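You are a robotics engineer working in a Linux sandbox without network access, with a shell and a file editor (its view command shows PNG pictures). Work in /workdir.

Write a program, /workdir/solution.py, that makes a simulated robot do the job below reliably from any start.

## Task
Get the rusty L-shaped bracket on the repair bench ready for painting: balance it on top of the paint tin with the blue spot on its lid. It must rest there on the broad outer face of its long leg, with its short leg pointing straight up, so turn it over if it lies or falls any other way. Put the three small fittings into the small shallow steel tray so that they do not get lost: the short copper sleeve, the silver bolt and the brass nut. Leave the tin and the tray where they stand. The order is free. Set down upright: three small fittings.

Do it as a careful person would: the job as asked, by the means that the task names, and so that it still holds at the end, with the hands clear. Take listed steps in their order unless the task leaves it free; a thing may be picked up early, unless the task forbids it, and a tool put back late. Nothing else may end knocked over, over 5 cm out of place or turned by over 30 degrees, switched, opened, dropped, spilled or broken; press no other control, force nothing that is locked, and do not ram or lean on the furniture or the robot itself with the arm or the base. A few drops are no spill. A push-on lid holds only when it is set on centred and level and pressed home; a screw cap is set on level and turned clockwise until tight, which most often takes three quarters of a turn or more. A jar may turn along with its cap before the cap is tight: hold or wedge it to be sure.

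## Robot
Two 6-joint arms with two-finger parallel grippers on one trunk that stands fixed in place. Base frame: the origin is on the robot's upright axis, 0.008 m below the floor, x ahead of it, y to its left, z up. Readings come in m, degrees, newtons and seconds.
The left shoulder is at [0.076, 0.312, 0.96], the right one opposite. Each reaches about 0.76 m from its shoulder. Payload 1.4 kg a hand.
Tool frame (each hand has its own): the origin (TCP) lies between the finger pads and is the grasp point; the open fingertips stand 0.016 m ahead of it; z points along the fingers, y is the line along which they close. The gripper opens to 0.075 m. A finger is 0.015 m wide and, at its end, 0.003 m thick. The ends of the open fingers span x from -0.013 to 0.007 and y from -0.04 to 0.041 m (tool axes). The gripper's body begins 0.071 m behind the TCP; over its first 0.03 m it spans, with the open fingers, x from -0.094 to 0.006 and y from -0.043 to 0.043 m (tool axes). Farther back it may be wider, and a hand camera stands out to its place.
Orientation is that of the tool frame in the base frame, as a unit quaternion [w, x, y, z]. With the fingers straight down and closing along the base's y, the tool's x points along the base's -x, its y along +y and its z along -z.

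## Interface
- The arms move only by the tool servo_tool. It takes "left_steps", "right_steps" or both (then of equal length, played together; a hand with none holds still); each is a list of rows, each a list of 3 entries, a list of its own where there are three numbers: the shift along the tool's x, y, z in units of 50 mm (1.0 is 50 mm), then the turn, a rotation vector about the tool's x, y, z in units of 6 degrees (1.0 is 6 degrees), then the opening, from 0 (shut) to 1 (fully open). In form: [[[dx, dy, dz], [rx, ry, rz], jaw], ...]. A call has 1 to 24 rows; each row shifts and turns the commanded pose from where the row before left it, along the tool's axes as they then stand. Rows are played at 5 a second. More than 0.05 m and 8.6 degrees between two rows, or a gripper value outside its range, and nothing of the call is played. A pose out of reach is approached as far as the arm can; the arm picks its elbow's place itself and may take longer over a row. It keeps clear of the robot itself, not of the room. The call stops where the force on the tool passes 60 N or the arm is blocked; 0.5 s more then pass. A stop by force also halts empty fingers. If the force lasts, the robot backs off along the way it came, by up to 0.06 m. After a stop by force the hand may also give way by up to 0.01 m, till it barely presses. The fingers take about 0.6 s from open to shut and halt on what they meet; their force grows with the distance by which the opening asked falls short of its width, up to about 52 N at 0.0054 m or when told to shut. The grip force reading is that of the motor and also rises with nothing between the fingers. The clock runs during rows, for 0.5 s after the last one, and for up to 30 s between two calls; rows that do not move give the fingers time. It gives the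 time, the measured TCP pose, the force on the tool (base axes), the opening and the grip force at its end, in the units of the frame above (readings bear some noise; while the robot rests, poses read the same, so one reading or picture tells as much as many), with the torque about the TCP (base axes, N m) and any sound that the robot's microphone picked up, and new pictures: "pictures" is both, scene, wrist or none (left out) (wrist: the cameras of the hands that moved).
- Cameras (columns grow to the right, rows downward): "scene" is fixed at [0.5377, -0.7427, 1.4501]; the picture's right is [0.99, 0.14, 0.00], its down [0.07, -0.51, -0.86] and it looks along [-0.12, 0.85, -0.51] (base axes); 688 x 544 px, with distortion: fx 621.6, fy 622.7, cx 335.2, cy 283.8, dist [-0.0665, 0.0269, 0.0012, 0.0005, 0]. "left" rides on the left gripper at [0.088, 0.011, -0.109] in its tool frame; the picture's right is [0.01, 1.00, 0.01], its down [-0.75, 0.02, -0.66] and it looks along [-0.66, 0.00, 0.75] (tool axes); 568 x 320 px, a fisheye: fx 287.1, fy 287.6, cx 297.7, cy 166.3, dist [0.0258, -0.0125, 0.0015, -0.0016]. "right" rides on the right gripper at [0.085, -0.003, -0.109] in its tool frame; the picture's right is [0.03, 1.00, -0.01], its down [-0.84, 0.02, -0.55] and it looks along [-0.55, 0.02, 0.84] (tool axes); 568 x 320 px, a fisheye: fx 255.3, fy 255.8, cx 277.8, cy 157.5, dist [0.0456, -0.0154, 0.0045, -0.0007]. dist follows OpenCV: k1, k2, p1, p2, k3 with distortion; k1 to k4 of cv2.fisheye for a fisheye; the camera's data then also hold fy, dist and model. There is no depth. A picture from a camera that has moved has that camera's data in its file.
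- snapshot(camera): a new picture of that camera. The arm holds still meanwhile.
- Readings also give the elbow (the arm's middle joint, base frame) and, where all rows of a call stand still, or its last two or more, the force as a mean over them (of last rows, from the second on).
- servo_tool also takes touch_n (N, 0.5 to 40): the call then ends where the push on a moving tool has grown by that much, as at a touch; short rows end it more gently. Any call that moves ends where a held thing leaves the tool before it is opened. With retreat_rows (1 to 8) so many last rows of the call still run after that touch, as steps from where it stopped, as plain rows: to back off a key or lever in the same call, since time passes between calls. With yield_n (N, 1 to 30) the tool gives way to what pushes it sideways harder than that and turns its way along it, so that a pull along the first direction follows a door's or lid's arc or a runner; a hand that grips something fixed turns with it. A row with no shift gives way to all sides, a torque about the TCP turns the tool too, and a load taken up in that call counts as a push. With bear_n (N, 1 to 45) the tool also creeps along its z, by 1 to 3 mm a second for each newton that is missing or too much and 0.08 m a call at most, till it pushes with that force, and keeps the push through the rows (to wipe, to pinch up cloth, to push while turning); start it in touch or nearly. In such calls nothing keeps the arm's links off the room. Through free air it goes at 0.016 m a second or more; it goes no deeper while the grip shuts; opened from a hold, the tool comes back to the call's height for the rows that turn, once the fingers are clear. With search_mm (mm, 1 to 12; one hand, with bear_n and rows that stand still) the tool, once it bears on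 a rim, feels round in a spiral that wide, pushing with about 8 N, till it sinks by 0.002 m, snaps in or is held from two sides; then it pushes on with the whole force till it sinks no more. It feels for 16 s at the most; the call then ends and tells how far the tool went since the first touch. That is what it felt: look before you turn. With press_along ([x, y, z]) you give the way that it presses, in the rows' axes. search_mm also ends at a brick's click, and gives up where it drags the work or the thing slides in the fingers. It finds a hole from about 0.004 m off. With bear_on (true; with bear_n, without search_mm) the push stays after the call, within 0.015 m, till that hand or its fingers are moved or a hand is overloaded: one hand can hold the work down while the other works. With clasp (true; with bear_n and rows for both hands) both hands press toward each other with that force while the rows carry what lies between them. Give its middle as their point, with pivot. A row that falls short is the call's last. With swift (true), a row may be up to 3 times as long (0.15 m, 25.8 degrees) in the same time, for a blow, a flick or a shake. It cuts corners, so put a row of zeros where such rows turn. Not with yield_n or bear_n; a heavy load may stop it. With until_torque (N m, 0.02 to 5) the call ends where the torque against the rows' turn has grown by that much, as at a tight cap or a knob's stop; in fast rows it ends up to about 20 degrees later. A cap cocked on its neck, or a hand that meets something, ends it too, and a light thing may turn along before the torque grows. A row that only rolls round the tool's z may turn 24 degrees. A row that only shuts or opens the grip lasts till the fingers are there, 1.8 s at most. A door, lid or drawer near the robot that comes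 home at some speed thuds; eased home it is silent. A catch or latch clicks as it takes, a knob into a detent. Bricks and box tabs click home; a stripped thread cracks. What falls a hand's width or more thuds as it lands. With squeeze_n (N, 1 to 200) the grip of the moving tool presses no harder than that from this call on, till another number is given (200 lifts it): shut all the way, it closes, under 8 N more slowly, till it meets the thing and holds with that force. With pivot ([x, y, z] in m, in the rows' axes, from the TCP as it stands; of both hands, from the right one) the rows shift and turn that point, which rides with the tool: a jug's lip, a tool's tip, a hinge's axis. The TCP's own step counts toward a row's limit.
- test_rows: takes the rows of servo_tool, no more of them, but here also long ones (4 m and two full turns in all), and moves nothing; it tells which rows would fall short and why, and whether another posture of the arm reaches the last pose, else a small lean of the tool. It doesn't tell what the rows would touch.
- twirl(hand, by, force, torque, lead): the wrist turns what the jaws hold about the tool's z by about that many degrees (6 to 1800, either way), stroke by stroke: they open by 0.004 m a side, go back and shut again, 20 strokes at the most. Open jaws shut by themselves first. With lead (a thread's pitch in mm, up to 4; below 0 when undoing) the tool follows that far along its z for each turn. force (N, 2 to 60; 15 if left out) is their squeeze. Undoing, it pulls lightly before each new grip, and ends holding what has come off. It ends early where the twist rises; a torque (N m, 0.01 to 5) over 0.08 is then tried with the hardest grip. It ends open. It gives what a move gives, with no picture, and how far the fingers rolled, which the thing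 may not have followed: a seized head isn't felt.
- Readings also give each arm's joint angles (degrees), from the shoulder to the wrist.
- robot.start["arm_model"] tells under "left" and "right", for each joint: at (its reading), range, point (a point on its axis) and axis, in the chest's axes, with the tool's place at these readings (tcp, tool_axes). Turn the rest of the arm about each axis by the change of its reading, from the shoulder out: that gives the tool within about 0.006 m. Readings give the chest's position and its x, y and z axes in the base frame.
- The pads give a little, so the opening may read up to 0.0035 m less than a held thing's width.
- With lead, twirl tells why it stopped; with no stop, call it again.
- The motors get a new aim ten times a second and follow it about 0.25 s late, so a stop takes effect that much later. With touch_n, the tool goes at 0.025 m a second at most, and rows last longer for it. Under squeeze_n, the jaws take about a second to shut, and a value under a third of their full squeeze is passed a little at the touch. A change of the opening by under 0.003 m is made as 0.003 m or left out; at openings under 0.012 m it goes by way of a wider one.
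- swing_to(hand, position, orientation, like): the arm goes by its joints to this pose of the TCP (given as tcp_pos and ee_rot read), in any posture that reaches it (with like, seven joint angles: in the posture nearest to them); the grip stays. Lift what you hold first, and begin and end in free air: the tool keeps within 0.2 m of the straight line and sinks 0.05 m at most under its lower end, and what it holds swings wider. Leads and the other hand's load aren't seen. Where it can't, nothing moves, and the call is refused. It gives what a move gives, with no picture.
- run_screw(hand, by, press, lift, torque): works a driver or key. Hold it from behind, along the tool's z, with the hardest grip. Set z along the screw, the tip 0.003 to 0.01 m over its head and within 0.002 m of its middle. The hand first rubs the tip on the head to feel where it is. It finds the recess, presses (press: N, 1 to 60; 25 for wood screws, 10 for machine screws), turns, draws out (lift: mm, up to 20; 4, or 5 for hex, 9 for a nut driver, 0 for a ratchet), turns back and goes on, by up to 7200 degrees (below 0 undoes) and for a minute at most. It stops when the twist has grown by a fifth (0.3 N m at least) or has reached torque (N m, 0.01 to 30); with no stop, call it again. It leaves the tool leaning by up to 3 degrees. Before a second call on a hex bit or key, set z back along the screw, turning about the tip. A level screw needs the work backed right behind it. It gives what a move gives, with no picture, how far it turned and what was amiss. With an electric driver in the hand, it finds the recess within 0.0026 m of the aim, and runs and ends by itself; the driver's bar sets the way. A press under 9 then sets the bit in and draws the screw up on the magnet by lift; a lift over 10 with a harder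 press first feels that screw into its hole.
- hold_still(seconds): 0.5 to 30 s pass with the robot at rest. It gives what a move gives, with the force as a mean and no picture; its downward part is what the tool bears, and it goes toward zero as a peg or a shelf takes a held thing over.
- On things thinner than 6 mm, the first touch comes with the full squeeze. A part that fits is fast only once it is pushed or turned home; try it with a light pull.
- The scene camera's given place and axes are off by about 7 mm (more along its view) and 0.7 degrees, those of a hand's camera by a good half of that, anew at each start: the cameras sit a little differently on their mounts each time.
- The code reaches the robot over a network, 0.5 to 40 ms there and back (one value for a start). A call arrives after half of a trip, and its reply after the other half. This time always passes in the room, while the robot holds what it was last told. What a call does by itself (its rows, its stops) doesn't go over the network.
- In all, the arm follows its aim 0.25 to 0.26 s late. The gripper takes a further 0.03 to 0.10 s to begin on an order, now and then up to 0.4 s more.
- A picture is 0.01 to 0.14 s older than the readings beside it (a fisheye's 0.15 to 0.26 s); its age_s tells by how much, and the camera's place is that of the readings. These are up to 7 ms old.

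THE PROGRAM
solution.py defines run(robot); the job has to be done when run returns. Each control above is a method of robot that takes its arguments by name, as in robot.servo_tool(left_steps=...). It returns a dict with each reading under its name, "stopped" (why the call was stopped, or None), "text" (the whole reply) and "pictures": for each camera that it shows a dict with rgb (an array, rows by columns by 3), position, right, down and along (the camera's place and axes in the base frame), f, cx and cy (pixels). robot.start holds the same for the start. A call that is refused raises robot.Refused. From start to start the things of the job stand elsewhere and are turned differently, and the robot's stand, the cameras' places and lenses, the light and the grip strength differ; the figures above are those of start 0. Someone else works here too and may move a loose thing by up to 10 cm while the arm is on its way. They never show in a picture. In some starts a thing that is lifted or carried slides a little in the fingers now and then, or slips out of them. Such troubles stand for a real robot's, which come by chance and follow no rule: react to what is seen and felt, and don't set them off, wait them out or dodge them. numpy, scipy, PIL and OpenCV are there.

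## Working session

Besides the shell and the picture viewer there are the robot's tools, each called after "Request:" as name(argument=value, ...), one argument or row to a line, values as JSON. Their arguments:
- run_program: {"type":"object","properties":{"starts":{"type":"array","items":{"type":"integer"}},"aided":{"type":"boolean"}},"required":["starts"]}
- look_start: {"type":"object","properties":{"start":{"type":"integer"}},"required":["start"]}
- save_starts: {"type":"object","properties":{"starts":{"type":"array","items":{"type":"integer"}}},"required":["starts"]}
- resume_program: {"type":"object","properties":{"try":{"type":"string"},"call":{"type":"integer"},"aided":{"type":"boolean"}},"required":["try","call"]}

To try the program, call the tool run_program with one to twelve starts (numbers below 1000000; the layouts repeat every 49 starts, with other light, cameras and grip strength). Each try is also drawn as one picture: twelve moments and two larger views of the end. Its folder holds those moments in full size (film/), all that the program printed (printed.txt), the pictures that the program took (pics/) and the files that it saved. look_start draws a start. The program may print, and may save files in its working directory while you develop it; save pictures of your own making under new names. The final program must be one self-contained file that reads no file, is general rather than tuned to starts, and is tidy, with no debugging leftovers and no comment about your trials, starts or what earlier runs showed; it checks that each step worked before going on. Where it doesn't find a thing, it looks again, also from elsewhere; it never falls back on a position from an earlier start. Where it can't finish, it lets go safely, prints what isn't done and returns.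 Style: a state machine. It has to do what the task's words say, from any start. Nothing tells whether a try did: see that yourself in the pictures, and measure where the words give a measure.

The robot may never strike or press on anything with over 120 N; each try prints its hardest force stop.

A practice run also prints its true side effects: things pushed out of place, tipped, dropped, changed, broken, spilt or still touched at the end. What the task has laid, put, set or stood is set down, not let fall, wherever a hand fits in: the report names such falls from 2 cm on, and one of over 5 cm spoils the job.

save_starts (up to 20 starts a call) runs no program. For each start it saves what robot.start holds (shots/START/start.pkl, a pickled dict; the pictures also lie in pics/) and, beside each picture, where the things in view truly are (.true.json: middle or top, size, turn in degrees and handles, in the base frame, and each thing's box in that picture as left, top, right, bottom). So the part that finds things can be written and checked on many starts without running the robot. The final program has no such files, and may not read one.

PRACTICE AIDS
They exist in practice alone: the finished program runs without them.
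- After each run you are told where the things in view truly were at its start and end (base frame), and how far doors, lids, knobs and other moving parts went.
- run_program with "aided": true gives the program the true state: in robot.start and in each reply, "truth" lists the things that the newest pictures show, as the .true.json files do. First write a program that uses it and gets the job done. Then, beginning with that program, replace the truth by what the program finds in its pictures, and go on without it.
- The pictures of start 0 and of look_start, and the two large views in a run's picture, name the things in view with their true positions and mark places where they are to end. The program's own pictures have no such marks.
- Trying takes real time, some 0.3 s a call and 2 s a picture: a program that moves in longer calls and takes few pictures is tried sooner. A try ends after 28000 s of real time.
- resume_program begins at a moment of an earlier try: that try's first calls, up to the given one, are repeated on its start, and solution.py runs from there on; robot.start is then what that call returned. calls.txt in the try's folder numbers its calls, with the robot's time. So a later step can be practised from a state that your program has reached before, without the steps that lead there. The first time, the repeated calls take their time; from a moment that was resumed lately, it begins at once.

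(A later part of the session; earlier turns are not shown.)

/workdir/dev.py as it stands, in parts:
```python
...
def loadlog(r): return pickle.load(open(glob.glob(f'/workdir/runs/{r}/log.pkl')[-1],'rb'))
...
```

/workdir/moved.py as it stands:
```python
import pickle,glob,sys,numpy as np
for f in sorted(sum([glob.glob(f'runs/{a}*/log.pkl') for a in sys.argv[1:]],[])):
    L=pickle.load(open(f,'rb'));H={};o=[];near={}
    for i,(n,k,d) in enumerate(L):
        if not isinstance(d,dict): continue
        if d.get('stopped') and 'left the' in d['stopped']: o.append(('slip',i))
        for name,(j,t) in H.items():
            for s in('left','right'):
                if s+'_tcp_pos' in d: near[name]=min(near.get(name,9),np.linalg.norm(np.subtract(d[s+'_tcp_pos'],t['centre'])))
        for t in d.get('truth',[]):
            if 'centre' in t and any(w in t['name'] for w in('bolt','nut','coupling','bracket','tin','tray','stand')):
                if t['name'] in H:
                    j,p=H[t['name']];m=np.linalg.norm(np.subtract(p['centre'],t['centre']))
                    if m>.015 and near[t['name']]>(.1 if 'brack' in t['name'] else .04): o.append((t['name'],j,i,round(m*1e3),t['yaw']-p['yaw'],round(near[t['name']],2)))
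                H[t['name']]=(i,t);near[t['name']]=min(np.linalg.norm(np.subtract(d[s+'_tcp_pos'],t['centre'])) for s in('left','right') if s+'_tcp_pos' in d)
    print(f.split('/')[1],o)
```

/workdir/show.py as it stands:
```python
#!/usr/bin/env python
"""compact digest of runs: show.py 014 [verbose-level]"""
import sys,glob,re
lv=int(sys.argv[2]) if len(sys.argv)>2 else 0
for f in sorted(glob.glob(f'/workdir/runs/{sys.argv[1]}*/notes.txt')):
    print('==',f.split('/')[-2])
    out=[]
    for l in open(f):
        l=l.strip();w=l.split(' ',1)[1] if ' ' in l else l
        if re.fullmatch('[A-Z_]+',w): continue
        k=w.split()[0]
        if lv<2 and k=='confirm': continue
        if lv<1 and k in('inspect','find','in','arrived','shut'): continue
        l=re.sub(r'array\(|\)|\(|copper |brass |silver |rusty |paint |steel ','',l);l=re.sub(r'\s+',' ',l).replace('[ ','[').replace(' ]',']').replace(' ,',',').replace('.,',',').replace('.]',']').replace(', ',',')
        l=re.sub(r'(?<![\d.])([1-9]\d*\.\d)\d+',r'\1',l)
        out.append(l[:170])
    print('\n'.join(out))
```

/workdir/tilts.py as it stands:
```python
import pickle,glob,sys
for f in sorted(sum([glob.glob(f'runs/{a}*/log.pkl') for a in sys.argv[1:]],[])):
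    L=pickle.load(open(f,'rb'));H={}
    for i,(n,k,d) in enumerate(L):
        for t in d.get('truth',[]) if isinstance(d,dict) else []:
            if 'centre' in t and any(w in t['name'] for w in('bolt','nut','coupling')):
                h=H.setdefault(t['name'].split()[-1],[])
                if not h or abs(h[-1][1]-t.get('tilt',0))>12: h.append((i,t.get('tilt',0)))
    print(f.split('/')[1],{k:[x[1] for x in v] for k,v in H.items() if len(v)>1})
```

Request:
run_program(
  starts=[14,28,15,36,27,11,17,20,22,45],
  aided=true,
)

```text
start 14: the program ran to its end; ended at 1224 s after 546 calls; force stops 0; side effects: coupling tipped; picture: runs/021_start14/film.png
truly, at the start (base frame, m): rusty bracket middle [0.617, -0.153, 0.93], turned 51.0 degrees; bedroom paint tin middle [0.478, -0.011, 0.961], turned -115.0 degrees; large bolt middle [0.575, 0.076, 0.906], turned -112.0 degrees; drip tray top [0.476, 0.237, 0.904], turned 69.0 degrees; large brass nut middle [0.586, 0.303, 0.905], turned -113.0 degrees; large coupling middle [0.724, 0.198, 0.913], turned -143.0 degrees; drip tray middle [0.476, 0.237, 0.907], turned 69.0 degrees; expired card middle [0.561, 0.519, 0.953], turned -127.0 degrees; card stand middle [0.593, 0.495, 0.915], turned -127.0 degrees; expired card middle [0.581, 0.504, 0.953], turned -127.0 degrees; expired card middle [0.601, 0.49, 0.953], turned -127.0 degrees; expired card middle [0.625, 0.471, 0.953], turned -127.0 degrees; ultrasonic cleaner start button middle [0.718, -0.296, 0.94], slid to -0.0 (shut 0.0, open 0.004)
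truly, at the end (base frame, m): rusty bracket middle [0.477, 0.007, 1.052], turned 104.0 degrees; bedroom paint tin middle [0.478, -0.011, 0.961], turned -115.0 degrees; large bolt middle [0.461, 0.247, 0.91], turned -108.0 degrees; drip tray top [0.476, 0.236, 0.904], turned 69.0 degrees; large brass nut middle [0.492, 0.241, 0.909], turned -111.0 degrees; large coupling middle [0.605, 0.201, 0.912], turned -148.0 degrees; expired card middle [0.561, 0.519, 0.953], turned -127.0 degrees; expired card middle [0.581, 0.504, 0.953], turned -127.0 degrees; expired card middle [0.601, 0.49, 0.953], turned -127.0 degrees; wire wheel middle [0.583, -0.644, 1.05], turned to 0.0 degrees (shut 0.0, open 360.0); drip tray middle [0.476, 0.236, 0.907], turned 69.0 degrees; card stand middle [0.593, 0.495, 0.915], turned -127.0 degrees; expired card middle [0.625, 0.471, 0.953], turned -127.0 degrees; wire wheel switch middle [0.488, -0.784, 0.945], turned to -0.0 degrees (shut 0.0, open 50.0)
truly, parts that move: ultrasonic cleaner start button slides from 0 (shut) to 4 (open) mm: -0 at the start, -0 to -0 on the way, -0 at the end; wire wheel turns from 0 (shut) to 360 (open) degrees: 0 at the start, 0 to 0 on the way, 0 at the end; wire wheel switch turns from 0 (shut) to 50 (open) degrees: -0 at the start, -0 to -0 on the way, -0 at the end; paint shaker door turns from 0 (shut) to 110 (open) degrees: 0 at the start, 0 to 0 on the way, 0 at the end; shredder switch turns from 0 (shut) to 50 (open) degrees: 0 at the start, 0 to 0 on the way, 0 at the end; paint shaker start button slides from 0 (shut) to 4 (open) mm: -0 at the start, -0 to -0 on the way, -0 at the end; paint shaker clamp slides from 0 (shut) to 36 (open) mm: 0 at the start, 0 to 0 on the way, 0 at the end;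 paint shaker cradle turns from -12 (shut) to 12 (open) degrees: 0 at the start, 0 to 0 on the way, 0 at the end
CARRY: the left arm stopped: stopped in row 6 (left hand): the held thing left the tool; the commanded pose is now the measured one
DRAG: the left hand was held off its way
DRAG: the left hand was held off its way
LIFT: the left arm stopped: stopped in row 6 (left hand): the held thing left the tool; the commanded pose is now the measured one
Not done: the copper sleeve does not rest upright in the steel tray.

start 28: the program ran to its end; ended at 688 s after 311 calls; force stops 0; side effects: none; picture: runs/021_start28/film.png
truly, at the start (base frame, m): rusty bracket middle [0.668, -0.374, 0.937], turned -101.0 degrees; bedroom paint tin middle [0.637, -0.131, 0.968], turned 8.0 degrees; large bolt middle [0.73, -0.037, 0.913], turned 26.0 degrees; drip tray top [0.502, 0.096, 0.91], turned 84.0 degrees; large brass nut middle [0.519, 0.27, 0.911], turned -125.0 degrees; large coupling middle [0.588, 0.116, 0.918], turned -155.0 degrees; expired card middle [0.534, 0.452, 0.96], turned -100.0 degrees; drip tray middle [0.502, 0.096, 0.913], turned 84.0 degrees; expired card middle [0.559, 0.448, 0.96], turned -100.0 degrees; card stand middle [0.574, 0.445, 0.922], turned -100.0 degrees; expired card middle [0.583, 0.443, 0.96], turned -100.0 degrees; expired card middle [0.613, 0.438, 0.96], turned -100.0 degrees; wire wheel switch middle [0.652, -0.769, 0.951], turned to -0.0 degrees (shut 0.0, open 50.0); wire wheel middle [0.732, -0.62, 1.057], turned to 0.0 degrees (shut 0.0, open 360.0)
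truly, at the end (base frame, m): rusty bracket middle [0.65, -0.14, 1.059], turned -56.0 degrees; bedroom paint tin middle [0.637, -0.131, 0.968], turned 8.0 degrees; large bolt middle [0.504, 0.113, 0.916], turned -6.0 degrees; drip tray top [0.502, 0.096, 0.91], turned 84.0 degrees; large brass nut middle [0.517, 0.095, 0.915], turned -154.0 degrees; large coupling middle [0.499, 0.079, 0.922], turned -103.0 degrees; expired card middle [0.534, 0.452, 0.96], turned -100.0 degrees; expired card middle [0.559, 0.448, 0.96], turned -100.0 degrees; expired card middle [0.583, 0.443, 0.96], turned -100.0 degrees; card stand middle [0.574, 0.445, 0.922], turned -100.0 degrees; expired card middle [0.613, 0.438, 0.96], turned -100.0 degrees
truly, parts that move: wire wheel switch turns from 0 (shut) to 50 (open) degrees: -0 at the start, -0 to -0 on the way, -0 at the end; wire wheel turns from 0 (shut) to 360 (open) degrees: 0 at the start, 0 to 0 on the way, 0 at the end; ultrasonic cleaner start button slides from 0 (shut) to 4 (open) mm: -0 at the start, -0 to -0 on the way, -0 at the end; paint shaker start button slides from 0 (shut) to 4 (open) mm: -0 at the start, -0 to -0 on the way, -0 at the end; shredder switch turns from 0 (shut) to 50 (open) degrees: 0 at the start, 0 to 0 on the way, 0 at the end; paint shaker door turns from 0 (shut) to 110 (open) degrees: 0 at the start, 0 to 0 on the way, 0 at the end; paint shaker clamp slides from 0 (shut) to 36 (open) mm: 0 at the start, 0 to 0 on the way, 0 at the end; paint shaker cradle turns from -12 (shut) to 12 (open) degrees: 0 at the start, 0 to 0 on the way, 0 at the end
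GRIP: the left arm stopped: stopped in row 3 (left hand): the held thing left the tool; the commanded pose is now the measured one
Done: the bracket rests on the tin and the fittings are in the tray.

start 15: the program ran to its end; ended at 217 s after 52 calls; force stops 0; side effects: none; picture: runs/021_start15/film.png
truly, at the start (base frame, m): rusty bracket middle [0.556, -0.397, 0.937], turned 157.0 degrees; bedroom paint tin middle [0.51, -0.161, 0.968], turned -178.0 degrees; large bolt middle [0.685, -0.155, 0.913], turned 179.0 degrees; drip tray top [0.435, -0.004, 0.911], turned -95.0 degrees; large brass nut middle [0.424, 0.152, 0.912], turned 31.0 degrees; large coupling middle [0.564, 0.119, 0.919], turned 115.0 degrees; expired card middle [0.5, 0.332, 0.96], turned -64.0 degrees; expired card middle [0.522, 0.343, 0.96], turned -64.0 degrees; card stand middle [0.536, 0.349, 0.922], turned -64.0 degrees; expired card middle [0.544, 0.353, 0.96], turned -64.0 degrees; expired card middle [0.572, 0.367, 0.96], turned -64.0 degrees; drip tray middle [0.435, -0.004, 0.914], turned -95.0 degrees; wire wheel switch middle [0.51, -0.879, 0.951], turned to -0.0 degrees (shut 0.0, open 50.0); wire wheel middle [0.601, -0.736, 1.057], turned to 0.0 degrees (shut 0.0, open 360.0)
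truly, at the end (base frame, m): rusty bracket middle [0.556, -0.397, 0.937], turned 157.0 degrees; bedroom paint tin middle [0.51, -0.161, 0.968], turned -178.0 degrees; large bolt middle [0.685, -0.155, 0.913], turned 179.0 degrees; drip tray top [0.435, -0.004, 0.911], turned -95.0 degrees; large brass nut middle [0.424, 0.152, 0.912], turned 31.0 degrees; large coupling middle [0.564, 0.119, 0.919], turned 115.0 degrees; expired card middle [0.461, 0.336, 0.959], turned -79.0 degrees; expired card middle [0.494, 0.341, 0.959], turned -79.0 degrees; expired card middle [0.509, 0.344, 0.959], turned -79.0 degrees; card stand middle [0.502, 0.342, 0.922], turned -79.0 degrees; expired card middle [0.542, 0.35, 0.959], turned -79.0 degrees; wire wheel middle [0.601, -0.736, 1.057], turned to 0.0 degrees (shut 0.0, open 360.0); empty jar middle [0.531, 0.801, 0.951], turned -91.0 degrees
truly, parts that move: wire wheel switch turns from 0 (shut) to 50 (open) degrees: -0 at the start, -0 to -0 on the way, -0 at the end; wire wheel turns from 0 (shut) to 360 (open) degrees: 0 at the start, 0 to 0 on the way, 0 at the end; shredder switch turns from 0 (shut) to 50 (open) degrees: 0 at the start, 0 to 0 on the way, 0 at the end; paint shaker door turns from 0 (shut) to 110 (open) degrees: 0 at the start, 0 to 0 on the way, -0 at the end; ultrasonic cleaner start button slides from 0 (shut) to 4 (open) mm: -0 at the start, -0 to -0 on the way, -0 at the end; paint shaker start button slides from 0 (shut) to 4 (open) mm: -0 at the start, -0 to -0 on the way, -0 at the end; paint shaker cradle turns from -12 (shut) to 12 (open) degrees: 0 at the start, 0 to 0 on the way, 0 at the end; paint shaker clamp slides from 0 (shut) to 36 (open) mm: 0 at the start, 0 to 0 on the way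, 0 at the end
Not done: the silver bolt does not rest upright in the steel tray.
Not done: the brass nut does not rest upright in the steel tray.
Not done: the copper sleeve does not rest upright in the steel tray.
Not done: the rusty bracket does not rest upright on the paint tin.

start 36: the program ran to its end; ended at 882 s after 385 calls; force stops 0; side effects: none; picture: runs/021_start36/film.png
truly, at the start (base frame, m): rusty bracket middle [0.647, -0.313, 0.924], turned -176.0 degrees; bedroom paint tin middle [0.584, -0.043, 0.955], turned -6.0 degrees; large bolt middle [0.707, 0.081, 0.9], turned 66.0 degrees; drip tray top [0.466, 0.053, 0.898], turned 108.0 degrees; large brass nut middle [0.482, 0.268, 0.899], turned 89.0 degrees; large coupling middle [0.577, 0.092, 0.905], turned 18.0 degrees; card stand middle [0.49, 0.47, 0.909], turned -137.0 degrees; expired card middle [0.497, 0.464, 0.947], turned -137.0 degrees; expired card middle [0.48, 0.482, 0.947], turned -137.0 degrees; expired card middle [0.463, 0.499, 0.947], turned -137.0 degrees; expired card middle [0.518, 0.441, 0.947], turned -137.0 degrees; drip tray middle [0.466, 0.053, 0.9], turned 108.0 degrees
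truly, at the end (base frame, m): rusty bracket middle [0.583, -0.026, 1.046], turned 100.0 degrees; bedroom paint tin middle [0.584, -0.043, 0.955], turned -6.0 degrees; large bolt middle [0.473, 0.067, 0.903], turned -57.0 degrees; drip tray top [0.468, 0.051, 0.898], turned 108.0 degrees; large brass nut middle [0.454, 0.047, 0.903], turned 167.0 degrees; large coupling middle [0.483, 0.028, 0.909], turned 0.0 degrees; expired card middle [0.463, 0.499, 0.947], turned -137.0 degrees; expired card middle [0.48, 0.482, 0.947], turned -137.0 degrees; expired card middle [0.497, 0.464, 0.947], turned -137.0 degrees; expired card middle [0.518, 0.441, 0.947], turned -137.0 degrees; card stand middle [0.49, 0.47, 0.909], turned -137.0 degrees; shredder switch middle [0.733, 0.432, 1.052], turned to 0.0 degrees (shut 0.0, open 50.0); wire wheel middle [0.706, -0.631, 1.044], turned to 0.0 degrees (shut 0.0, open 360.0)
truly, parts that move: shredder switch turns from 0 (shut) to 50 (open) degrees: 0 at the start, 0 to 0 on the way, 0 at the end; paint shaker door turns from 0 (shut) to 110 (open) degrees: 0 at the start, 0 to 0 on the way, 0 at the end; wire wheel turns from 0 (shut) to 360 (open) degrees: 0 at the start, 0 to 0 on the way, 0 at the end; paint shaker start button slides from 0 (shut) to 4 (open) mm: -0 at the start, -0 to -0 on the way, -0 at the end; paint shaker clamp slides from 0 (shut) to 36 (open) mm: 0 at the start, 0 to 0 on the way, 0 at the end; sunflower seed drawer slides from 0 (shut) to 120 (open) mm: 0 at the start, 0 to 0 on the way, 0 at the end; onion seed drawer slides from 0 (shut) to 120 (open) mm: 0 at the start, 0 to 0 on the way, 0 at the end; ultrasonic cleaner start button slides from 0 (shut) to 4 (open) mm: -0 at the start, -0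 to -0 on the way, -0 at the end
SET_DOWN: the brass nut met something on its way down
SET_DOWN: the brass nut met something on its way down
DRAG: the left hand was held off its way
Done: the bracket rests on the tin and the fittings are in the tray.

start 27: the program ran to its end; ended at 636 s after 271 calls; force stops 0; side effects: none; picture: runs/021_start27/film.png
truly, at the start (base frame, m): rusty bracket middle [0.685, -0.279, 0.925], turned 81.0 degrees; bedroom paint tin middle [0.465, 0.001, 0.956], turned -141.0 degrees; large bolt middle [0.615, 0.305, 0.901], turned -177.0 degrees; drip tray top [0.572, 0.214, 0.899], turned 75.0 degrees; large brass nut middle [0.669, 0.043, 0.9], turned 76.0 degrees; large coupling middle [0.664, 0.333, 0.908], turned -159.0 degrees; drip tray middle [0.572, 0.214, 0.902], turned 75.0 degrees; expired card middle [0.499, 0.499, 0.948], turned -129.0 degrees; card stand middle [0.53, 0.473, 0.91], turned -129.0 degrees; expired card middle [0.518, 0.483, 0.948], turned -129.0 degrees; expired card middle [0.537, 0.468, 0.948], turned -129.0 degrees; expired card middle [0.56, 0.448, 0.948], turned -129.0 degrees
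truly, at the end (base frame, m): rusty bracket middle [0.459, 0.016, 1.047], turned 120.0 degrees; bedroom paint tin middle [0.465, 0.001, 0.956], turned -141.0 degrees; large bolt middle [0.571, 0.183, 0.905], turned 179.0 degrees; drip tray top [0.573, 0.214, 0.899], turned 75.0 degrees; large brass nut middle [0.588, 0.23, 0.904], turned 91.0 degrees; large coupling middle [0.562, 0.224, 0.911], turned -169.0 degrees; expired card middle [0.499, 0.499, 0.948], turned -129.0 degrees; expired card middle [0.518, 0.483, 0.948], turned -129.0 degrees; expired card middle [0.537, 0.468, 0.948], turned -129.0 degrees; card stand middle [0.53, 0.473, 0.91], turned -129.0 degrees; expired card middle [0.56, 0.448, 0.948], turned -129.0 degrees; drip tray middle [0.573, 0.214, 0.902], turned 75.0 degrees; shredder switch middle [0.716, 0.407, 1.053], turned to 0.0 degrees (shut 0.0, open 50.0)
truly, parts that move: shredder switch turns from 0 (shut) to 50 (open) degrees: 0 at the start, 0 to 0 on the way, 0 at the end; paint shaker door turns from 0 (shut) to 110 (open) degrees: 0 at the start, 0 to 0 on the way, 0 at the end; wire wheel turns from 0 (shut) to 360 (open) degrees: 0 at the start, 0 to 0 on the way, 0 at the end; paint shaker start button slides from 0 (shut) to 4 (open) mm: -0 at the start, -0 to -0 on the way, -0 at the end; paint shaker clamp slides from 0 (shut) to 36 (open) mm: 0 at the start, 0 to 0 on the way, 0 at the end; paint shaker cradle turns from -12 (shut) to 12 (open) degrees: 0 at the start, 0 to 0 on the way, 0 at the end; ultrasonic cleaner start button slides from 0 (shut) to 4 (open) mm: -0 at the start, -0 to -0 on the way, -0 at the end; cucumber seed drawer slides from 0 (shut) to 120 (open) mm: 0 at the start, 0 to 0 on the way, 0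 at the end
Done: the bracket rests on the tin and the fittings are in the tray.

start 11: the program ran to its end; ended at 654 s after 302 calls; force stops 0; side effects: none; picture: runs/021_start11/film.png
truly, at the start (base frame, m): rusty bracket middle [0.61, -0.348, 0.921], turned 94.0 degrees; bedroom paint tin middle [0.668, -0.115, 0.952], turned -64.0 degrees; large bolt middle [0.537, 0.155, 0.897], turned 88.0 degrees; drip tray top [0.524, 0.03, 0.895], turned -69.0 degrees; large brass nut middle [0.483, 0.157, 0.896], turned 177.0 degrees; large coupling middle [0.595, 0.219, 0.904], turned -171.0 degrees; expired card middle [0.462, 0.484, 0.944], turned -31.0 degrees; expired card middle [0.475, 0.505, 0.944], turned -31.0 degrees; card stand middle [0.483, 0.518, 0.906], turned -31.0 degrees; expired card middle [0.488, 0.526, 0.944], turned -31.0 degrees; expired card middle [0.503, 0.553, 0.944], turned -31.0 degrees; drip tray middle [0.524, 0.03, 0.898], turned -69.0 degrees
truly, at the end (base frame, m): rusty bracket middle [0.667, -0.101, 1.043], turned 85.0 degrees; bedroom paint tin middle [0.668, -0.115, 0.952], turned -64.0 degrees; large bolt middle [0.527, 0.028, 0.901], turned -159.0 degrees; drip tray top [0.524, 0.03, 0.895], turned -69.0 degrees; large brass nut middle [0.535, 0.003, 0.9], turned 141.0 degrees; large coupling middle [0.514, 0.055, 0.908], turned 133.0 degrees; expired card middle [0.462, 0.484, 0.944], turned -31.0 degrees; expired card middle [0.475, 0.505, 0.944], turned -31.0 degrees; expired card middle [0.488, 0.526, 0.944], turned -31.0 degrees; expired card middle [0.503, 0.553, 0.944], turned -31.0 degrees; card stand middle [0.483, 0.518, 0.906], turned -31.0 degrees; wire wheel middle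 [0.687, -0.549, 1.042], turned to 0.0 degrees (shut 0.0, open 360.0); shredder switch middle [0.722, 0.513, 1.049], turned to 0.0 degrees (shut 0.0, open 50.0); wire wheel switch middle [0.612, -0.701, 0.936], turned to -0.0 degrees (shut 0.0, open 50.0)
truly, parts that move: shredder switch turns from 0 (shut) to 50 (open) degrees: 0 at the start, 0 to 0 on the way, 0 at the end; wire wheel turns from 0 (shut) to 360 (open) degrees: 0 at the start, 0 to 0 on the way, 0 at the end; wire wheel switch turns from 0 (shut) to 50 (open) degrees: -0 at the start, -0 to -0 on the way, -0 at the end; paint shaker door turns from 0 (shut) to 110 (open) degrees: 0 at the start, 0 to 0 on the way, 0 at the end; paint shaker start button slides from 0 (shut) to 4 (open) mm: -0 at the start, -0 to -0 on the way, -0 at the end; paint shaker clamp slides from 0 (shut) to 36 (open) mm: 0 at the start, 0 to 0 on the way, 0 at the end; paint shaker cradle turns from -12 (shut) to 12 (open) degrees: 0 at the start, 0 to 0 on the way, 0 at the end; ultrasonic cleaner start button slides from 0 (shut) to 4 (open) mm: -0 at the start, -0 to -0 on the way, -0 at the end
CARRY: the brass nut is not where it was
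Not done: the rusty bracket does not rest upright on the paint tin.

start 17: the program ran to its end; ended at 587 s after 258 calls; force stops 0; side effects: none; picture: runs/021_start17/film.png
truly, at the start (base frame, m): rusty bracket middle [0.535, -0.355, 0.935], turned 41.0 degrees; bedroom paint tin middle [0.512, -0.165, 0.966], turned 71.0 degrees; large bolt middle [0.567, 0.167, 0.911], turned 98.0 degrees; drip tray top [0.505, 0.015, 0.909], turned 20.0 degrees; large brass nut middle [0.393, 0.052, 0.91], turned 47.0 degrees; large coupling middle [0.511, 0.222, 0.919], turned -114.0 degrees; expired card middle [0.363, 0.653, 0.958], turned -66.0 degrees; expired card middle [0.385, 0.663, 0.958], turned -66.0 degrees; wire wheel switch middle [0.563, -0.647, 0.95], turned to -0.0 degrees (shut 0.0, open 50.0); expired card middle [0.407, 0.673, 0.958], turned -66.0 degrees; card stand middle [0.399, 0.669, 0.92], turned -66.0 degrees; expired card middle [0.435, 0.686, 0.958], turned -66.0 degrees; wire wheel middle [0.633, -0.493, 1.055], turned to 0.0 degrees (shut 0.0, open 360.0)
truly, at the end (base frame, m): rusty bracket middle [0.513, -0.15, 1.057], turned 89.0 degrees; bedroom paint tin middle [0.512, -0.165, 0.966], turned 71.0 degrees; large bolt middle [0.5, 0.01, 0.915], turned 109.0 degrees; drip tray top [0.5, 0.011, 0.909], turned 20.0 degrees; large brass nut middle [0.477, 0.001, 0.914], turned 95.0 degrees; large coupling middle [0.527, 0.018, 0.923], turned -80.0 degrees; wire wheel middle [0.633, -0.493, 1.055], turned to 0.0 degrees (shut 0.0, open 360.0); wire wheel switch middle [0.563, -0.647, 0.95], turned to -0.0 degrees (shut 0.0, open 50.0); paint shaker door middle [0.646, 0.273, 1.11], turned to 0.0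 degrees (shut 0.0, open 110.0)
truly, parts that move: wire wheel switch turns from 0 (shut) to 50 (open) degrees: -0 at the start, -0 to -0 on the way, -0 at the end; wire wheel turns from 0 (shut) to 360 (open) degrees: 0 at the start, 0 to 0 on the way, 0 at the end; paint shaker door turns from 0 (shut) to 110 (open) degrees: 0 at the start, 0 to 0 on the way, 0 at the end; paint shaker start button slides from 0 (shut) to 4 (open) mm: -0 at the start, -0 to -0 on the way, -0 at the end; paint shaker clamp slides from 0 (shut) to 36 (open) mm: 0 at the start, 0 to 0 on the way, 0 at the end; shredder switch turns from 0 (shut) to 50 (open) degrees: 0 at the start, 0 to 0 on the way, 0 at the end; ultrasonic cleaner start button slides from 0 (shut) to 4 (open) mm: -0 at the start, -0 to -0 on the way, -0 at the end; paint shaker cradle turns from -12 (shut) to 12 (open) degrees: 0 at the start, 0 to 0 on the way, 0 at the end
Done: the bracket rests on the tin and the fittings are in the tray.

start 20: the program ran to its end; ended at 604 s after 252 calls; force stops 0; side effects: none; picture: runs/021_start20/film.png
truly, at the start (base frame, m): rusty bracket middle [0.522, -0.442, 0.932], turned 79.0 degrees; bedroom paint tin middle [0.507, -0.119, 0.963], turned -57.0 degrees; large bolt middle [0.656, -0.163, 0.908], turned 95.0 degrees; drip tray top [0.482, 0.063, 0.905], turned -59.0 degrees; large brass nut middle [0.371, 0.169, 0.907], turned -113.0 degrees; large coupling middle [0.608, -0.016, 0.914], turned 140.0 degrees; expired card middle [0.358, 0.621, 0.955], turned -110.0 degrees; expired card middle [0.381, 0.613, 0.955], turned -110.0 degrees; expired card middle [0.404, 0.605, 0.955], turned -110.0 degrees; card stand middle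 [0.395, 0.608, 0.917], turned -110.0 degrees; expired card middle [0.433, 0.595, 0.955], turned -110.0 degrees; wire wheel switch middle [0.53, -0.665, 0.946], turned to -0.0 degrees (shut 0.0, open 50.0); wire wheel middle [0.607, -0.515, 1.052], turned to 0.0 degrees (shut 0.0, open 360.0); shredder switch middle [0.662, 0.547, 1.06], turned to 0.0 degrees (shut 0.0, open 50.0)
truly, at the end (base frame, m): rusty bracket middle [0.506, -0.105, 1.054], turned 104.0 degrees; bedroom paint tin middle [0.507, -0.119, 0.963], turned -57.0 degrees; large bolt middle [0.502, 0.076, 0.911], turned 119.0 degrees; drip tray top [0.482, 0.064, 0.905], turned -60.0 degrees; large brass nut middle [0.483, 0.047, 0.91], turned -120.0 degrees; large coupling middle [0.473, 0.078, 0.918], turned -133.0 degrees; expired card middle [0.358, 0.621, 0.955], turned -110.0 degrees; expired card middle [0.381, 0.613, 0.955], turned -110.0 degrees; expired card middle [0.404, 0.605, 0.955], turned -110.0 degrees; expired card middle [0.433, 0.595, 0.955], turned -110.0 degrees; card stand middle [0.395, 0.608, 0.917], turned -110.0 degrees; wire wheel middle [0.607, -0.515, 1.052], turned to 0.0 degrees (shut 0.0, open 360.0); wire wheel switch middle [0.53, -0.665, 0.946], turned to -0.0 degrees (shut 0.0, open 50.0); shredder switch middle [0.662, 0.547, 1.06], turned to 0.0 degrees (shut 0.0, open 50.0); paint shaker door middle [0.658, 0.25, 1.107], turned to 0.0 degrees (shut 0.0, open 110.0)
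truly, parts that move: wire wheel switch turns from 0 (shut) to 50 (open) degrees: -0 at the start, -0 to -0 on the way, -0 at the end; wire wheel turns from 0 (shut) to 360 (open) degrees: 0 at the start, 0 to 0 on the way, 0 at the end; shredder switch turns from 0 (shut) to 50 (open) degrees: 0 at the start, 0 to 0 on the way, 0 at the end; paint shaker door turns from 0 (shut) to 110 (open) degrees: 0 at the start, 0 to 0 on the way, 0 at the end; paint shaker start button slides from 0 (shut) to 4 (open) mm: -0 at the start, -0 to -0 on the way, -0 at the end; ultrasonic cleaner start button slides from 0 (shut) to 4 (open) mm: -0 at the start, -0 to -0 on the way, -0 at the end; paint shaker clamp slides from 0 (shut) to 36 (open) mm: 0 at the start, 0 to 0 on the way, 0 at the end; paint shaker cradle turns from -12 (shut) to 12 (open) degrees: 0 at the start, 0 to 0 on the way, 0 at the end
Done: the bracket rests on the tin and the fittings are in the tray.

start 22: the program ran to its end; ended at 560 s after 252 calls; force stops 0; side effects: none; picture: runs/021_start22/film.png
truly, at the start (base frame, m): rusty bracket middle [0.587, -0.249, 0.922], turned 174.0 degrees; bedroom paint tin middle [0.489, -0.078, 0.953], turned -111.0 degrees; large bolt middle [0.625, 0.008, 0.898], turned 140.0 degrees; drip tray top [0.475, 0.133, 0.896], turned 92.0 degrees; large brass nut middle [0.587, 0.342, 0.897], turned -125.0 degrees; large coupling middle [0.611, 0.277, 0.906], turned 21.0 degrees; drip tray middle [0.475, 0.133, 0.899], turned 92.0 degrees; expired card middle [0.477, 0.503, 0.945], turned -64.0 degrees; expired card middle [0.499, 0.514, 0.945], turned -64.0 degrees; card stand middle [0.512, 0.521, 0.907], turned -64.0 degrees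; expired card middle [0.521, 0.525, 0.945], turned -64.0 degrees; expired card middle [0.548, 0.538, 0.945], turned -64.0 degrees
truly, at the end (base frame, m): rusty bracket middle [0.48, -0.084, 1.044], turned -153.0 degrees; bedroom paint tin middle [0.489, -0.078, 0.953], turned -111.0 degrees; large bolt middle [0.477, 0.13, 0.902], turned -177.0 degrees; drip tray top [0.472, 0.131, 0.896], turned 93.0 degrees; large brass nut middle [0.473, 0.105, 0.901], turned 122.0 degrees; large coupling middle [0.472, 0.157, 0.91], turned -44.0 degrees; expired card middle [0.477, 0.503, 0.945], turned -64.0 degrees; expired card middle [0.499, 0.514, 0.945], turned -64.0 degrees; expired card middle [0.521, 0.525, 0.945], turned -64.0 degrees; card stand middle [0.512, 0.521, 0.907], turned -64.0 degrees; expired card middle [0.548, 0.538, 0.945], turned -64.0 degrees; wire wheel middle [0.652, -0.622, 1.042], turned to 0.0 degrees (shut 0.0, open 360.0); drip tray middle [0.472, 0.131, 0.899], turned 93.0 degrees; wire wheel switch middle [0.566, -0.768, 0.937], turned to -0.0 degrees (shut 0.0, open 50.0)
truly, parts that move: wire wheel turns from 0 (shut) to 360 (open) degrees: 0 at the start, 0 to 0 on the way, 0 at the end; paint shaker door turns from 0 (shut) to 110 (open) degrees: 0 at the start, 0 to 0 on the way, 0 at the end; shredder switch turns from 0 (shut) to 50 (open) degrees: 0 at the start, 0 to 0 on the way, 0 at the end; paint shaker start button slides from 0 (shut) to 4 (open) mm: -0 at the start, -0 to -0 on the way, -0 at the end; ultrasonic cleaner start button slides from 0 (shut) to 4 (open) mm: -0 at the start, -0 to -0 on the way, -0 at the end; paint shaker clamp slides from 0 (shut) to 36 (open) mm: 0 at the start, 0 to 0 on the way, 0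 at the end; paint shaker cradle turns from -12 (shut) to 12 (open) degrees: 0 at the start, 0 to 0 on the way, 0 at the end; onion seed drawer slides from 0 (shut) to 120 (open) mm: 0 at the start, 0 to 0 on the way, 0 at the end
Done: the bracket rests on the tin and the fittings are in the tray.

start 45: the program ran to its end; ended at 622 s after 292 calls; force stops 0; side effects: none; picture: runs/021_start45/film.png
truly, at the start (base frame, m): rusty bracket middle [0.601, -0.321, 0.921], turned 173.0 degrees; bedroom paint tin middle [0.525, -0.13, 0.952], turned 66.0 degrees; large bolt middle [0.603, 0.017, 0.897], turned 34.0 degrees; drip tray top [0.461, 0.052, 0.895], turned 33.0 degrees; large brass nut middle [0.436, 0.251, 0.896], turned 176.0 degrees; large coupling middle [0.551, 0.192, 0.903], turned -120.0 degrees; drip tray middle [0.461, 0.052, 0.898], turned 33.0 degrees; card stand middle [0.533, 0.552, 0.906], turned -127.0 degrees; expired card middle [0.501, 0.575, 0.944], turned -127.0 degrees; expired card middle [0.521, 0.561, 0.944], turned -127.0 degrees; expired card middle [0.54, 0.546, 0.944], turned -127.0 degrees; expired card middle [0.565, 0.528, 0.944], turned -127.0 degrees
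truly, at the end (base frame, m): rusty bracket middle [0.525, -0.116, 1.043], turned 95.0 degrees; bedroom paint tin middle [0.525, -0.13, 0.952], turned 66.0 degrees; large bolt middle [0.469, 0.032, 0.901], turned 32.0 degrees; drip tray top [0.461, 0.052, 0.895], turned 33.0 degrees; large brass nut middle [0.439, 0.049, 0.9], turned 140.0 degrees; large coupling middle [0.474, 0.071, 0.907], turned -164.0 degrees; wire wheel middle [0.649, -0.568, 1.041], turned to 0.0 degrees (shut 0.0, open 360.0); wire wheel switch middle [0.57, -0.717, 0.936], turned to -0.0 degrees (shut 0.0, open 50.0)
truly, parts that move: shredder switch turns from 0 (shut) to 50 (open) degrees: 0 at the start, 0 to 0 on the way, 0 at the end; wire wheel turns from 0 (shut) to 360 (open) degrees: 0 at the start, 0 to 0 on the way, 0 at the end; wire wheel switch turns from 0 (shut) to 50 (open) degrees: -0 at the start, -0 to -0 on the way, -0 at the end; paint shaker door turns from 0 (shut) to 110 (open) degrees: 0 at the start, 0 to 0 on the way, 0 at the end; paint shaker start button slides from 0 (shut) to 4 (open) mm: -0 at the start, -0 to -0 on the way, -0 at the end; ultrasonic cleaner start button slides from 0 (shut) to 4 (open) mm: -0 at the start, -0 to -0 on the way, -0 at the end; paint shaker clamp slides from 0 (shut) to 36 (open) mm: 0 at the start, 0 to 0 on the way, 0 at the end; paint shaker cradle turns from -12 (shut) to 12 (open) degrees: 0 at the start, 0 to 0 on the way, 0 at the end
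Done: the bracket rests on the tin and the fittings are in the tray.
```

```bash
cd /workdir && python show.py 021_start15 2 | head -30; python tilts.py 021; python moved.py 021 | grep -v "\[\]"; cat src/e_calib.py; python -c "
from dev import *
L=loadlog('021_start15');print([i for i,(n,k,d) in enumerate(L) if d.get('pictures')])"
```

```text
== 021_start15
[26] find tin [0.1,0,[0.364,0.34,0.991],0.06,0,[0.404,0.108,0.991],0.02,0,[0.334,0.116,0.991]]
[26] find tray [0.19,0,[0.291,0.249,0.93],0.17,0,[0.263,0.314,0.93],0.08,0,[1.0,0.193,0.93]]
[26] find bracket [0.38,3,[1.0,0.122,1.0],0.36,3,[0.989,0.139,1.0],0.34,0,[0.688,0.089,0.93]]
[26] find sleeve [0.28,1,[0.736,0.004,0.941],0.26,1,[0.736,0.005,0.941],0.22,0,[0.72,0.012,0.942]]
[26] find nut [0.24,1,[0.311,0.402,0.94],0.24,1,[0.311,0.402,0.94],0.18,0,[0.752,0.265,0.935]]
[26] find bolt [0.52,0,[0.484,0.341,0.937],0.49,0,[0.266,0.061,0.937],0.43,0,[0.731,0.083,0.937]]
[26] find tin [0.1,0,[0.364,0.34,0.991],0.06,0,[0.404,0.108,0.991],0.02,0,[0.334,0.116,0.991]]
[26] find tin [0.1,0,[0.364,0.34,0.991],0.06,0,[0.404,0.108,0.991],0.02,0,[0.334,0.116,0.991]]
[26] find tin [0.1,0,[0.364,0.34,0.991],0.06,0,[0.404,0.108,0.991],0.02,0,[0.334,0.116,0.991]]
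[26] find tin [0.1,0,[0.364,0.34,0.991],0.06,0,[0.404,0.108,0.991],0.02,0,[0.334,0.116,0.991]]
[26] find tray [0.19,0,[0.291,0.249,0.93],0.17,0,[0.263,0.314,0.93],0.08,0,[1.0,0.193,0.93]]
[26] find tray [0.19,0,[0.291,0.249,0.93],0.17,0,[0.263,0.314,0.93],0.08,0,[1.0,0.193,0.93]]
[26] find tray [0.19,0,[0.291,0.249,0.93],0.17,0,[0.263,0.314,0.93],0.08,0,[1.0,0.193,0.93]]
[26] find tray [0.19,0,[0.291,0.249,0.93],0.17,0,[0.263,0.314,0.93],0.08,0,[1.0,0.193,0.93]]
[26] find nut [0.24,1,[0.311,0.402,0.94],0.24,1,[0.311,0.402,0.94],0.18,0,[0.752,0.265,0.935]]
[26] find nut [0.24,1,[0.311,0.402,0.94],0.24,1,[0.311,0.402,0.94],0.18,0,[0.752,0.265,0.935]]
[26] find nut [0.24,1,[0.311,0.402,0.94],0.24,1,[0.311,0.402,0.94],0.18,0,[0.752,0.265,0.935]]
[26] find nut [0.24,1,[0.311,0.402,0.94],0.24,1,[0.311,0.402,0.94],0.18,0,[0.752,0.265,0.935]]
[30] inspect bracket [0.16,3,0.13,3,0.04,3,0.04,3] [0.57,1.0,[1.0,0.122,1.0],[-5.3,-1.4,0]]
[31] find bracket [0.29,3,[0.991,0.139,1.0],0.22,0,[0.672,0.086,0.933],0.22,3,[0.755,0.157,1.0]]
[31] find bracket [0.29,3,[0.991,0.139,1.0],0.22,0,[0.672,0.086,0.933],0.22,3,[0.755,0.157,1.0]]
[31] find bracket [0.29,3,[0.991,0.139,1.0],0.22,0,[0.672,0.086,0.933],0.22,3,[0.755,0.157,1.0]]
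[31] find bracket [0.29,3,[0.991,0.139,1.0],0.22,0,[0.672,0.086,0.933],0.22,3,[0.755,0.157,1.0]]
[36] inspect sleeve [0.18,0,0.17,0,0.11,1,0.05,1] [1.0,1.0,[0.721,0.014,0.946],[-16.5,8.4,0.743]]
[37] find sleeve [0.12,1,[0.747,-0.006,0.945],0.1,0,[0.733,0.128,0.946],0.1,0,[0.733,0.127,0.946]]
[37] find sleeve [0.12,1,[0.747,-0.006,0.945],0.1,0,[0.733,0.128,0.946],0.1,0,[0.733,0.127,0.946]]
[37] find sleeve [0.12,1,[0.747,-0.006,0.945],0.1,0,[0.733,0.128,0.946],0.1,0,[0.733,0.127,0.946]]
[37] find sleeve [0.12,1,[0.747,-0.006,0.945],0.1,0,[0.733,0.128,0.946],0.1,0,[0.733,0.127,0.946]]
[41] inspect bolt [0.2,0,0.2,0,0.19,0,0.19,0] [1.0,0.988,[0.493,0.339,0.944],[6.5,-4.1,0]]
021_start11 {'bolt': [4, 28, 4]}
021_start14 {'coupling': [0, 29, 90, 111, 90, 109, 90, 76, 90]}
021_start15 {}
021_start17 {}
021_start20 {'bolt': [4, 20, 4]}
021_start22 {}
021_start27 {}
021_start28 {}
021_start36 {'bolt': [4, 33, 5, 23, 4]}
021_start45 {}
021_start14 [('slip', 269), ('slip', 385)]
021_start15 [('card stand', 39, 40, 22, -13.0, np.float64(0.09))]
021_start17 [('large coupling', 57, 58, 67, -1.0, np.float64(0.07))]
021_start28 [('large coupling', 45, 46, 52, -6.0, np.float64(0.07)), ('slip', 252)]
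# ------------------------------------------------------------------------------------- calibration

def block_rows(blocks, columns, count):
    """A sparse matrix with one dense block in each row of blocks."""
    n, height, width = blocks.shape
    return sparse.bsr_matrix((blocks, columns, np.arange(n + 1)), (n * height, count * width)).tocsr()


class Calibration:
    """Bundle adjustment over all pictures: the arms' reading errors and the height of the bench."""

    SLACK_SPREAD = np.array([0.15, 0.15, 0.15, 0.25, 0.25, 0.35]) * DEG
    PIXEL = 1 / 270
    PARTNERS = 20

    def __init__(self, hands):
        self.hands = hands
        self.views = []
        self.descriptors = []
        self.rays = np.zeros((0, 3))
        self.owner = np.zeros(0, int)
        self.pairs = np.zeros((0, 2), int)
        self.points = np.zeros((0, 3))
        self.height = None
        self.sift = cv2.SIFT_create(1200, contrastThreshold=0.012, enable_precise_upscale=True)

    def add(self, view):
        """Finds the picture's features and matches them with those of the most similar views."""
        grey = cv2.cvtColor(view.rgb, cv2.COLOR_RGB2GRAY)
        keys, raw = self.sift.detectAndCompute(grey, view.hand.open_view(view.opening))
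        raw = np.zeros((0, 128), np.float32) if raw is None else raw
        new = len(self.views)
        self.views.append(view)
        self.descriptors.append(np.sqrt(raw / np.maximum(raw.sum(1, keepdims=True), 1)))
        self.rays = np.r_[self.rays, view.hand.lens.rays(np.reshape([key.pt for key in keys], (-1, 2)))]
        self.owner = np.r_[self.owner, np.full(len(keys), new)]
        sight = np.array([carry(other.pose, [[0, 0, 0], [0, 0, 0.3]]) for other in self.views])
        for old in np.argsort(length(sight[:new] - sight[new]).sum(1))[:self.PARTNERS]:
            self.pairs = np.r_[self.pairs, self.match(new, old)]

    def match(self, a, b):
        likeness = self.descriptors[a] @ self.descriptors[b].T
        if min(likeness.shape) < 2:
            return np.zeros((0, 2), int)
        mine, theirs = np.arange(len(likeness)), likeness.argmax(1)
        best = likeness[mine, theirs]
        mutual = likeness.max(0)[theirs] <= best
        likeness[mine, theirs] = 0
        distinct = 1 - best < 0.64 * (1 - likeness.max(1))
        return np.c_[mine, theirs][mutual & distinct] + np.searchsorted(self.owner, [a, b])

    def sights(self, features):
        """From where and in which direction each feature was seen."""
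        poses = np.array([view.pose for view in self.views])[self.owner[features]]
        return poses[..., :3, 3], np.einsum("...ij,...j->...i", poses[..., :3, :3], self.rays[features])

    def tracks(self, tolerance):
        """The features that show one point in several pictures, and that point's number for each."""
        eyes, seen = self.sights(self.pairs)
        between = unit(eyes[:, 1] - eyes[:, 0])
        across = unit(np.cross(between, seen.sum(1)))
        parallax = (seen[:, 0] - seen[:, 1]) / self.PIXEL
        pairs = self.pairs[(np.abs((parallax * across).sum(1)) < tolerance) & ((parallax * between).sum(1) > -tolerance)]
        links = sparse.coo_matrix((np.ones(len(pairs)), tuple(pairs.T)), (len(self.rays),) * 2)
        label = connected_components(links, directed=False)[1]
        features = np.flatnonzero(np.bincount(label)[label] > 1)
        return features, np.unique(label[features], return_inverse=True)[1]

    def adjust(self, tolerance=4.0):
        """Refines all unknowns. The tolerance tells by how many pixels they may now be off."""
        features, point = self.tracks(tolerance)
        if len(features) < 60:
            return
        owner = self.owner[features]
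        gather = sparse.csr_matrix((np.ones(len(point)), (point, np.arange(len(point)))))
        points = None
        for scale in np.maximum(tolerance * 0.65 ** np.arange(2 + np.log(tolerance / 0.6) / 0.43), 0.6):
            eyes, seen = self.sights(features)
            if points is None:
                across = 1.0001 * np.eye(3) - seen[:, :, None] * seen[:, None]
                pull = gather @ np.einsum("nij,nj->ni", across, eyes + 0.6 * seen)
                points = np.linalg.solve((gather @ across.reshape(-1, 9)).reshape(-1, 3, 3), pull[..., None])[..., 0]
            points, miss, vagueness = self.step(points, point, owner, eyes, seen, gather, scale)
        good = gather @ (miss < 1.0)
        self.points = points[(good >= 3) & (vagueness < 3 * MM)]

    def step(self, points, point, owner, eyes, seen, gather, scale):
        """One robust Gauss-Newton step, with the points eliminated."""
        reach = points[point] - eyes
        towards = unit(reach)
        miss = length(towards - seen) / self.PIXEL
        weight = (1 + (miss / scale) ** 2) ** -0.5 / (0.6 * scale * self.PIXEL)
        residual = weight[:, None] * (towards - seen)
        by_point = (np.eye(3) - towards[:, :, None] * towards[:, None]) * (weight / length(reach))[:, None, None]
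        by_camera = np.concatenate([cross_matrix(seen) * weight[:, None, None], -by_point], 2)
        stiffness = (gather @ (by_point.transpose(0, 2, 1) @ by_point).reshape(-1, 9)).reshape(-1, 3, 3) + np.eye(3)
        vagueness = np.sqrt(np.trace(np.linalg.inv(stiffness), axis1=1, axis2=2))
        force = gather @ np.einsum("nij,ni->nj", by_point, residual)

        # Points on the bench lie in one level plane, whose height is the last unknown.
        above = points[:, Z] - (self.height or 0)
        flat = ((np.abs(above) < 3 * MM * scale) & (vagueness < 8 * MM * scale)) / ((1.2 * MM * scale) ** 2 + above ** 2)
        stiffness[:, Z, Z] += flat
        force[:, Z] += flat * above

        cameras = block_rows(by_camera, owner, len(self.views))
        coupling = sparse.vstack([cameras.T @ block_rows(by_point, point, len(points)),
                                  sparse.csr_matrix(np.outer(-flat, [0, 0, 1]).ravel())]).tocsr()
        softness = block_rows(np.linalg.inv(stiffness), np.arange(len(points)), len(points))
        normal = (sparse.block_diag([cameras.T @ cameras, [[flat.sum()]]]) - coupling @ softness @ coupling.T).toarray()
        slope = np.r_[cameras.T @ residual.ravel(), -flat @ above] - coupling @ (softness @ force.ravel())
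        moves = self.update_unknowns(normal, slope)
        shift = -(softness @ (force.ravel() + coupling.T @ moves)).reshape(-1, 3)
        return points + shift / np.maximum(length(shift) / 0.2, 1)[:, None], miss, vagueness

    def update_unknowns(self, normal, slope):
        """Solves for the hands' errors, each picture's slack and the height; returns the cameras' moves."""
        size = len(self.hands[0].errors)
        first_slack = size * len(self.hands)
        values = np.concatenate([hand.errors for hand in self.hands] + [view.slack for view in self.views] + [[0]])
        spread = np.concatenate([hand.spread for hand in self.hands] + [self.SLACK_SPREAD] * len(self.views) + [[1]])
        effect = np.zeros((len(slope), len(values)))
        effect[-1, -1] = 1
        for k, view in enumerate(self.views):
            joints = np.c_[view.joint_axes, np.cross(view.joint_axes, view.eye - view.joint_points)].T
            first = size * self.hands.index(view.hand)
            rows = effect[6 * k:6 * k + 6]
            rows[:, first:first + size] = np.c_[joints @ view.terms, np.eye(6)[:, 3:], np.kron(np.eye(2), view.tool[:3, :3])]
            rows[:, first_slack + 6 * k:first_slack + 6 * k + 6] = joints
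        normal = effect.T @ normal @ effect + np.diag(spread ** -2)
        slope = effect.T @ slope + values / spread ** 2
        for k, hand in enumerate(self.hands):
            if hand.tip_rays is None:
                continue
            mount = slice(size * (k + 1) - 6, size * (k + 1))
            for reach, seen in zip(hand.TIP_CORNERS - hand.mount[:3, 3], hand.tip_rays @ hand.mount[:3, :3].T):
                towards = unit(reach)
                rows = np.c_[cross_matrix(seen), (np.outer(towards, towards) - np.eye(3)) / length(reach)]
                normal[mount, mount] += rows.T @ rows / (0.5 * self.PIXEL) ** 2
                slope[mount] += rows.T @ (towards - seen) / (0.5 * self.PIXEL) ** 2
        change = -np.linalg.solve(normal, slope)
        for hand, part in zip(self.hands, change[:first_slack].reshape(-1, size)):
            hand.errors += part
        for view, part in zip(self.views, change[first_slack:-1].reshape(-1, 6)):
            view.slack += part
            view.locate()
        if self.height is not None:
            self.height += change[-1]
        return effect @ change

    def find_height(self):
        """Takes the level on which most of the nearby points lie as the bench."""
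        near = self.points[(length(self.points[:, :2]) < 1.0) & (np.abs(self.points[:, Z] - 0.9) < 0.12), Z]
        if len(near) >= 8:
            self.height = near[np.exp(-((near[:, None] - near) / (5 * MM)) ** 2).sum(1).argmax()]
[0, 6, 8, 10, 12, 14, 17, 19, 21, 23, 25, 28, 30, 33, 36, 39, 41, 44, 46, 49, 51]
```

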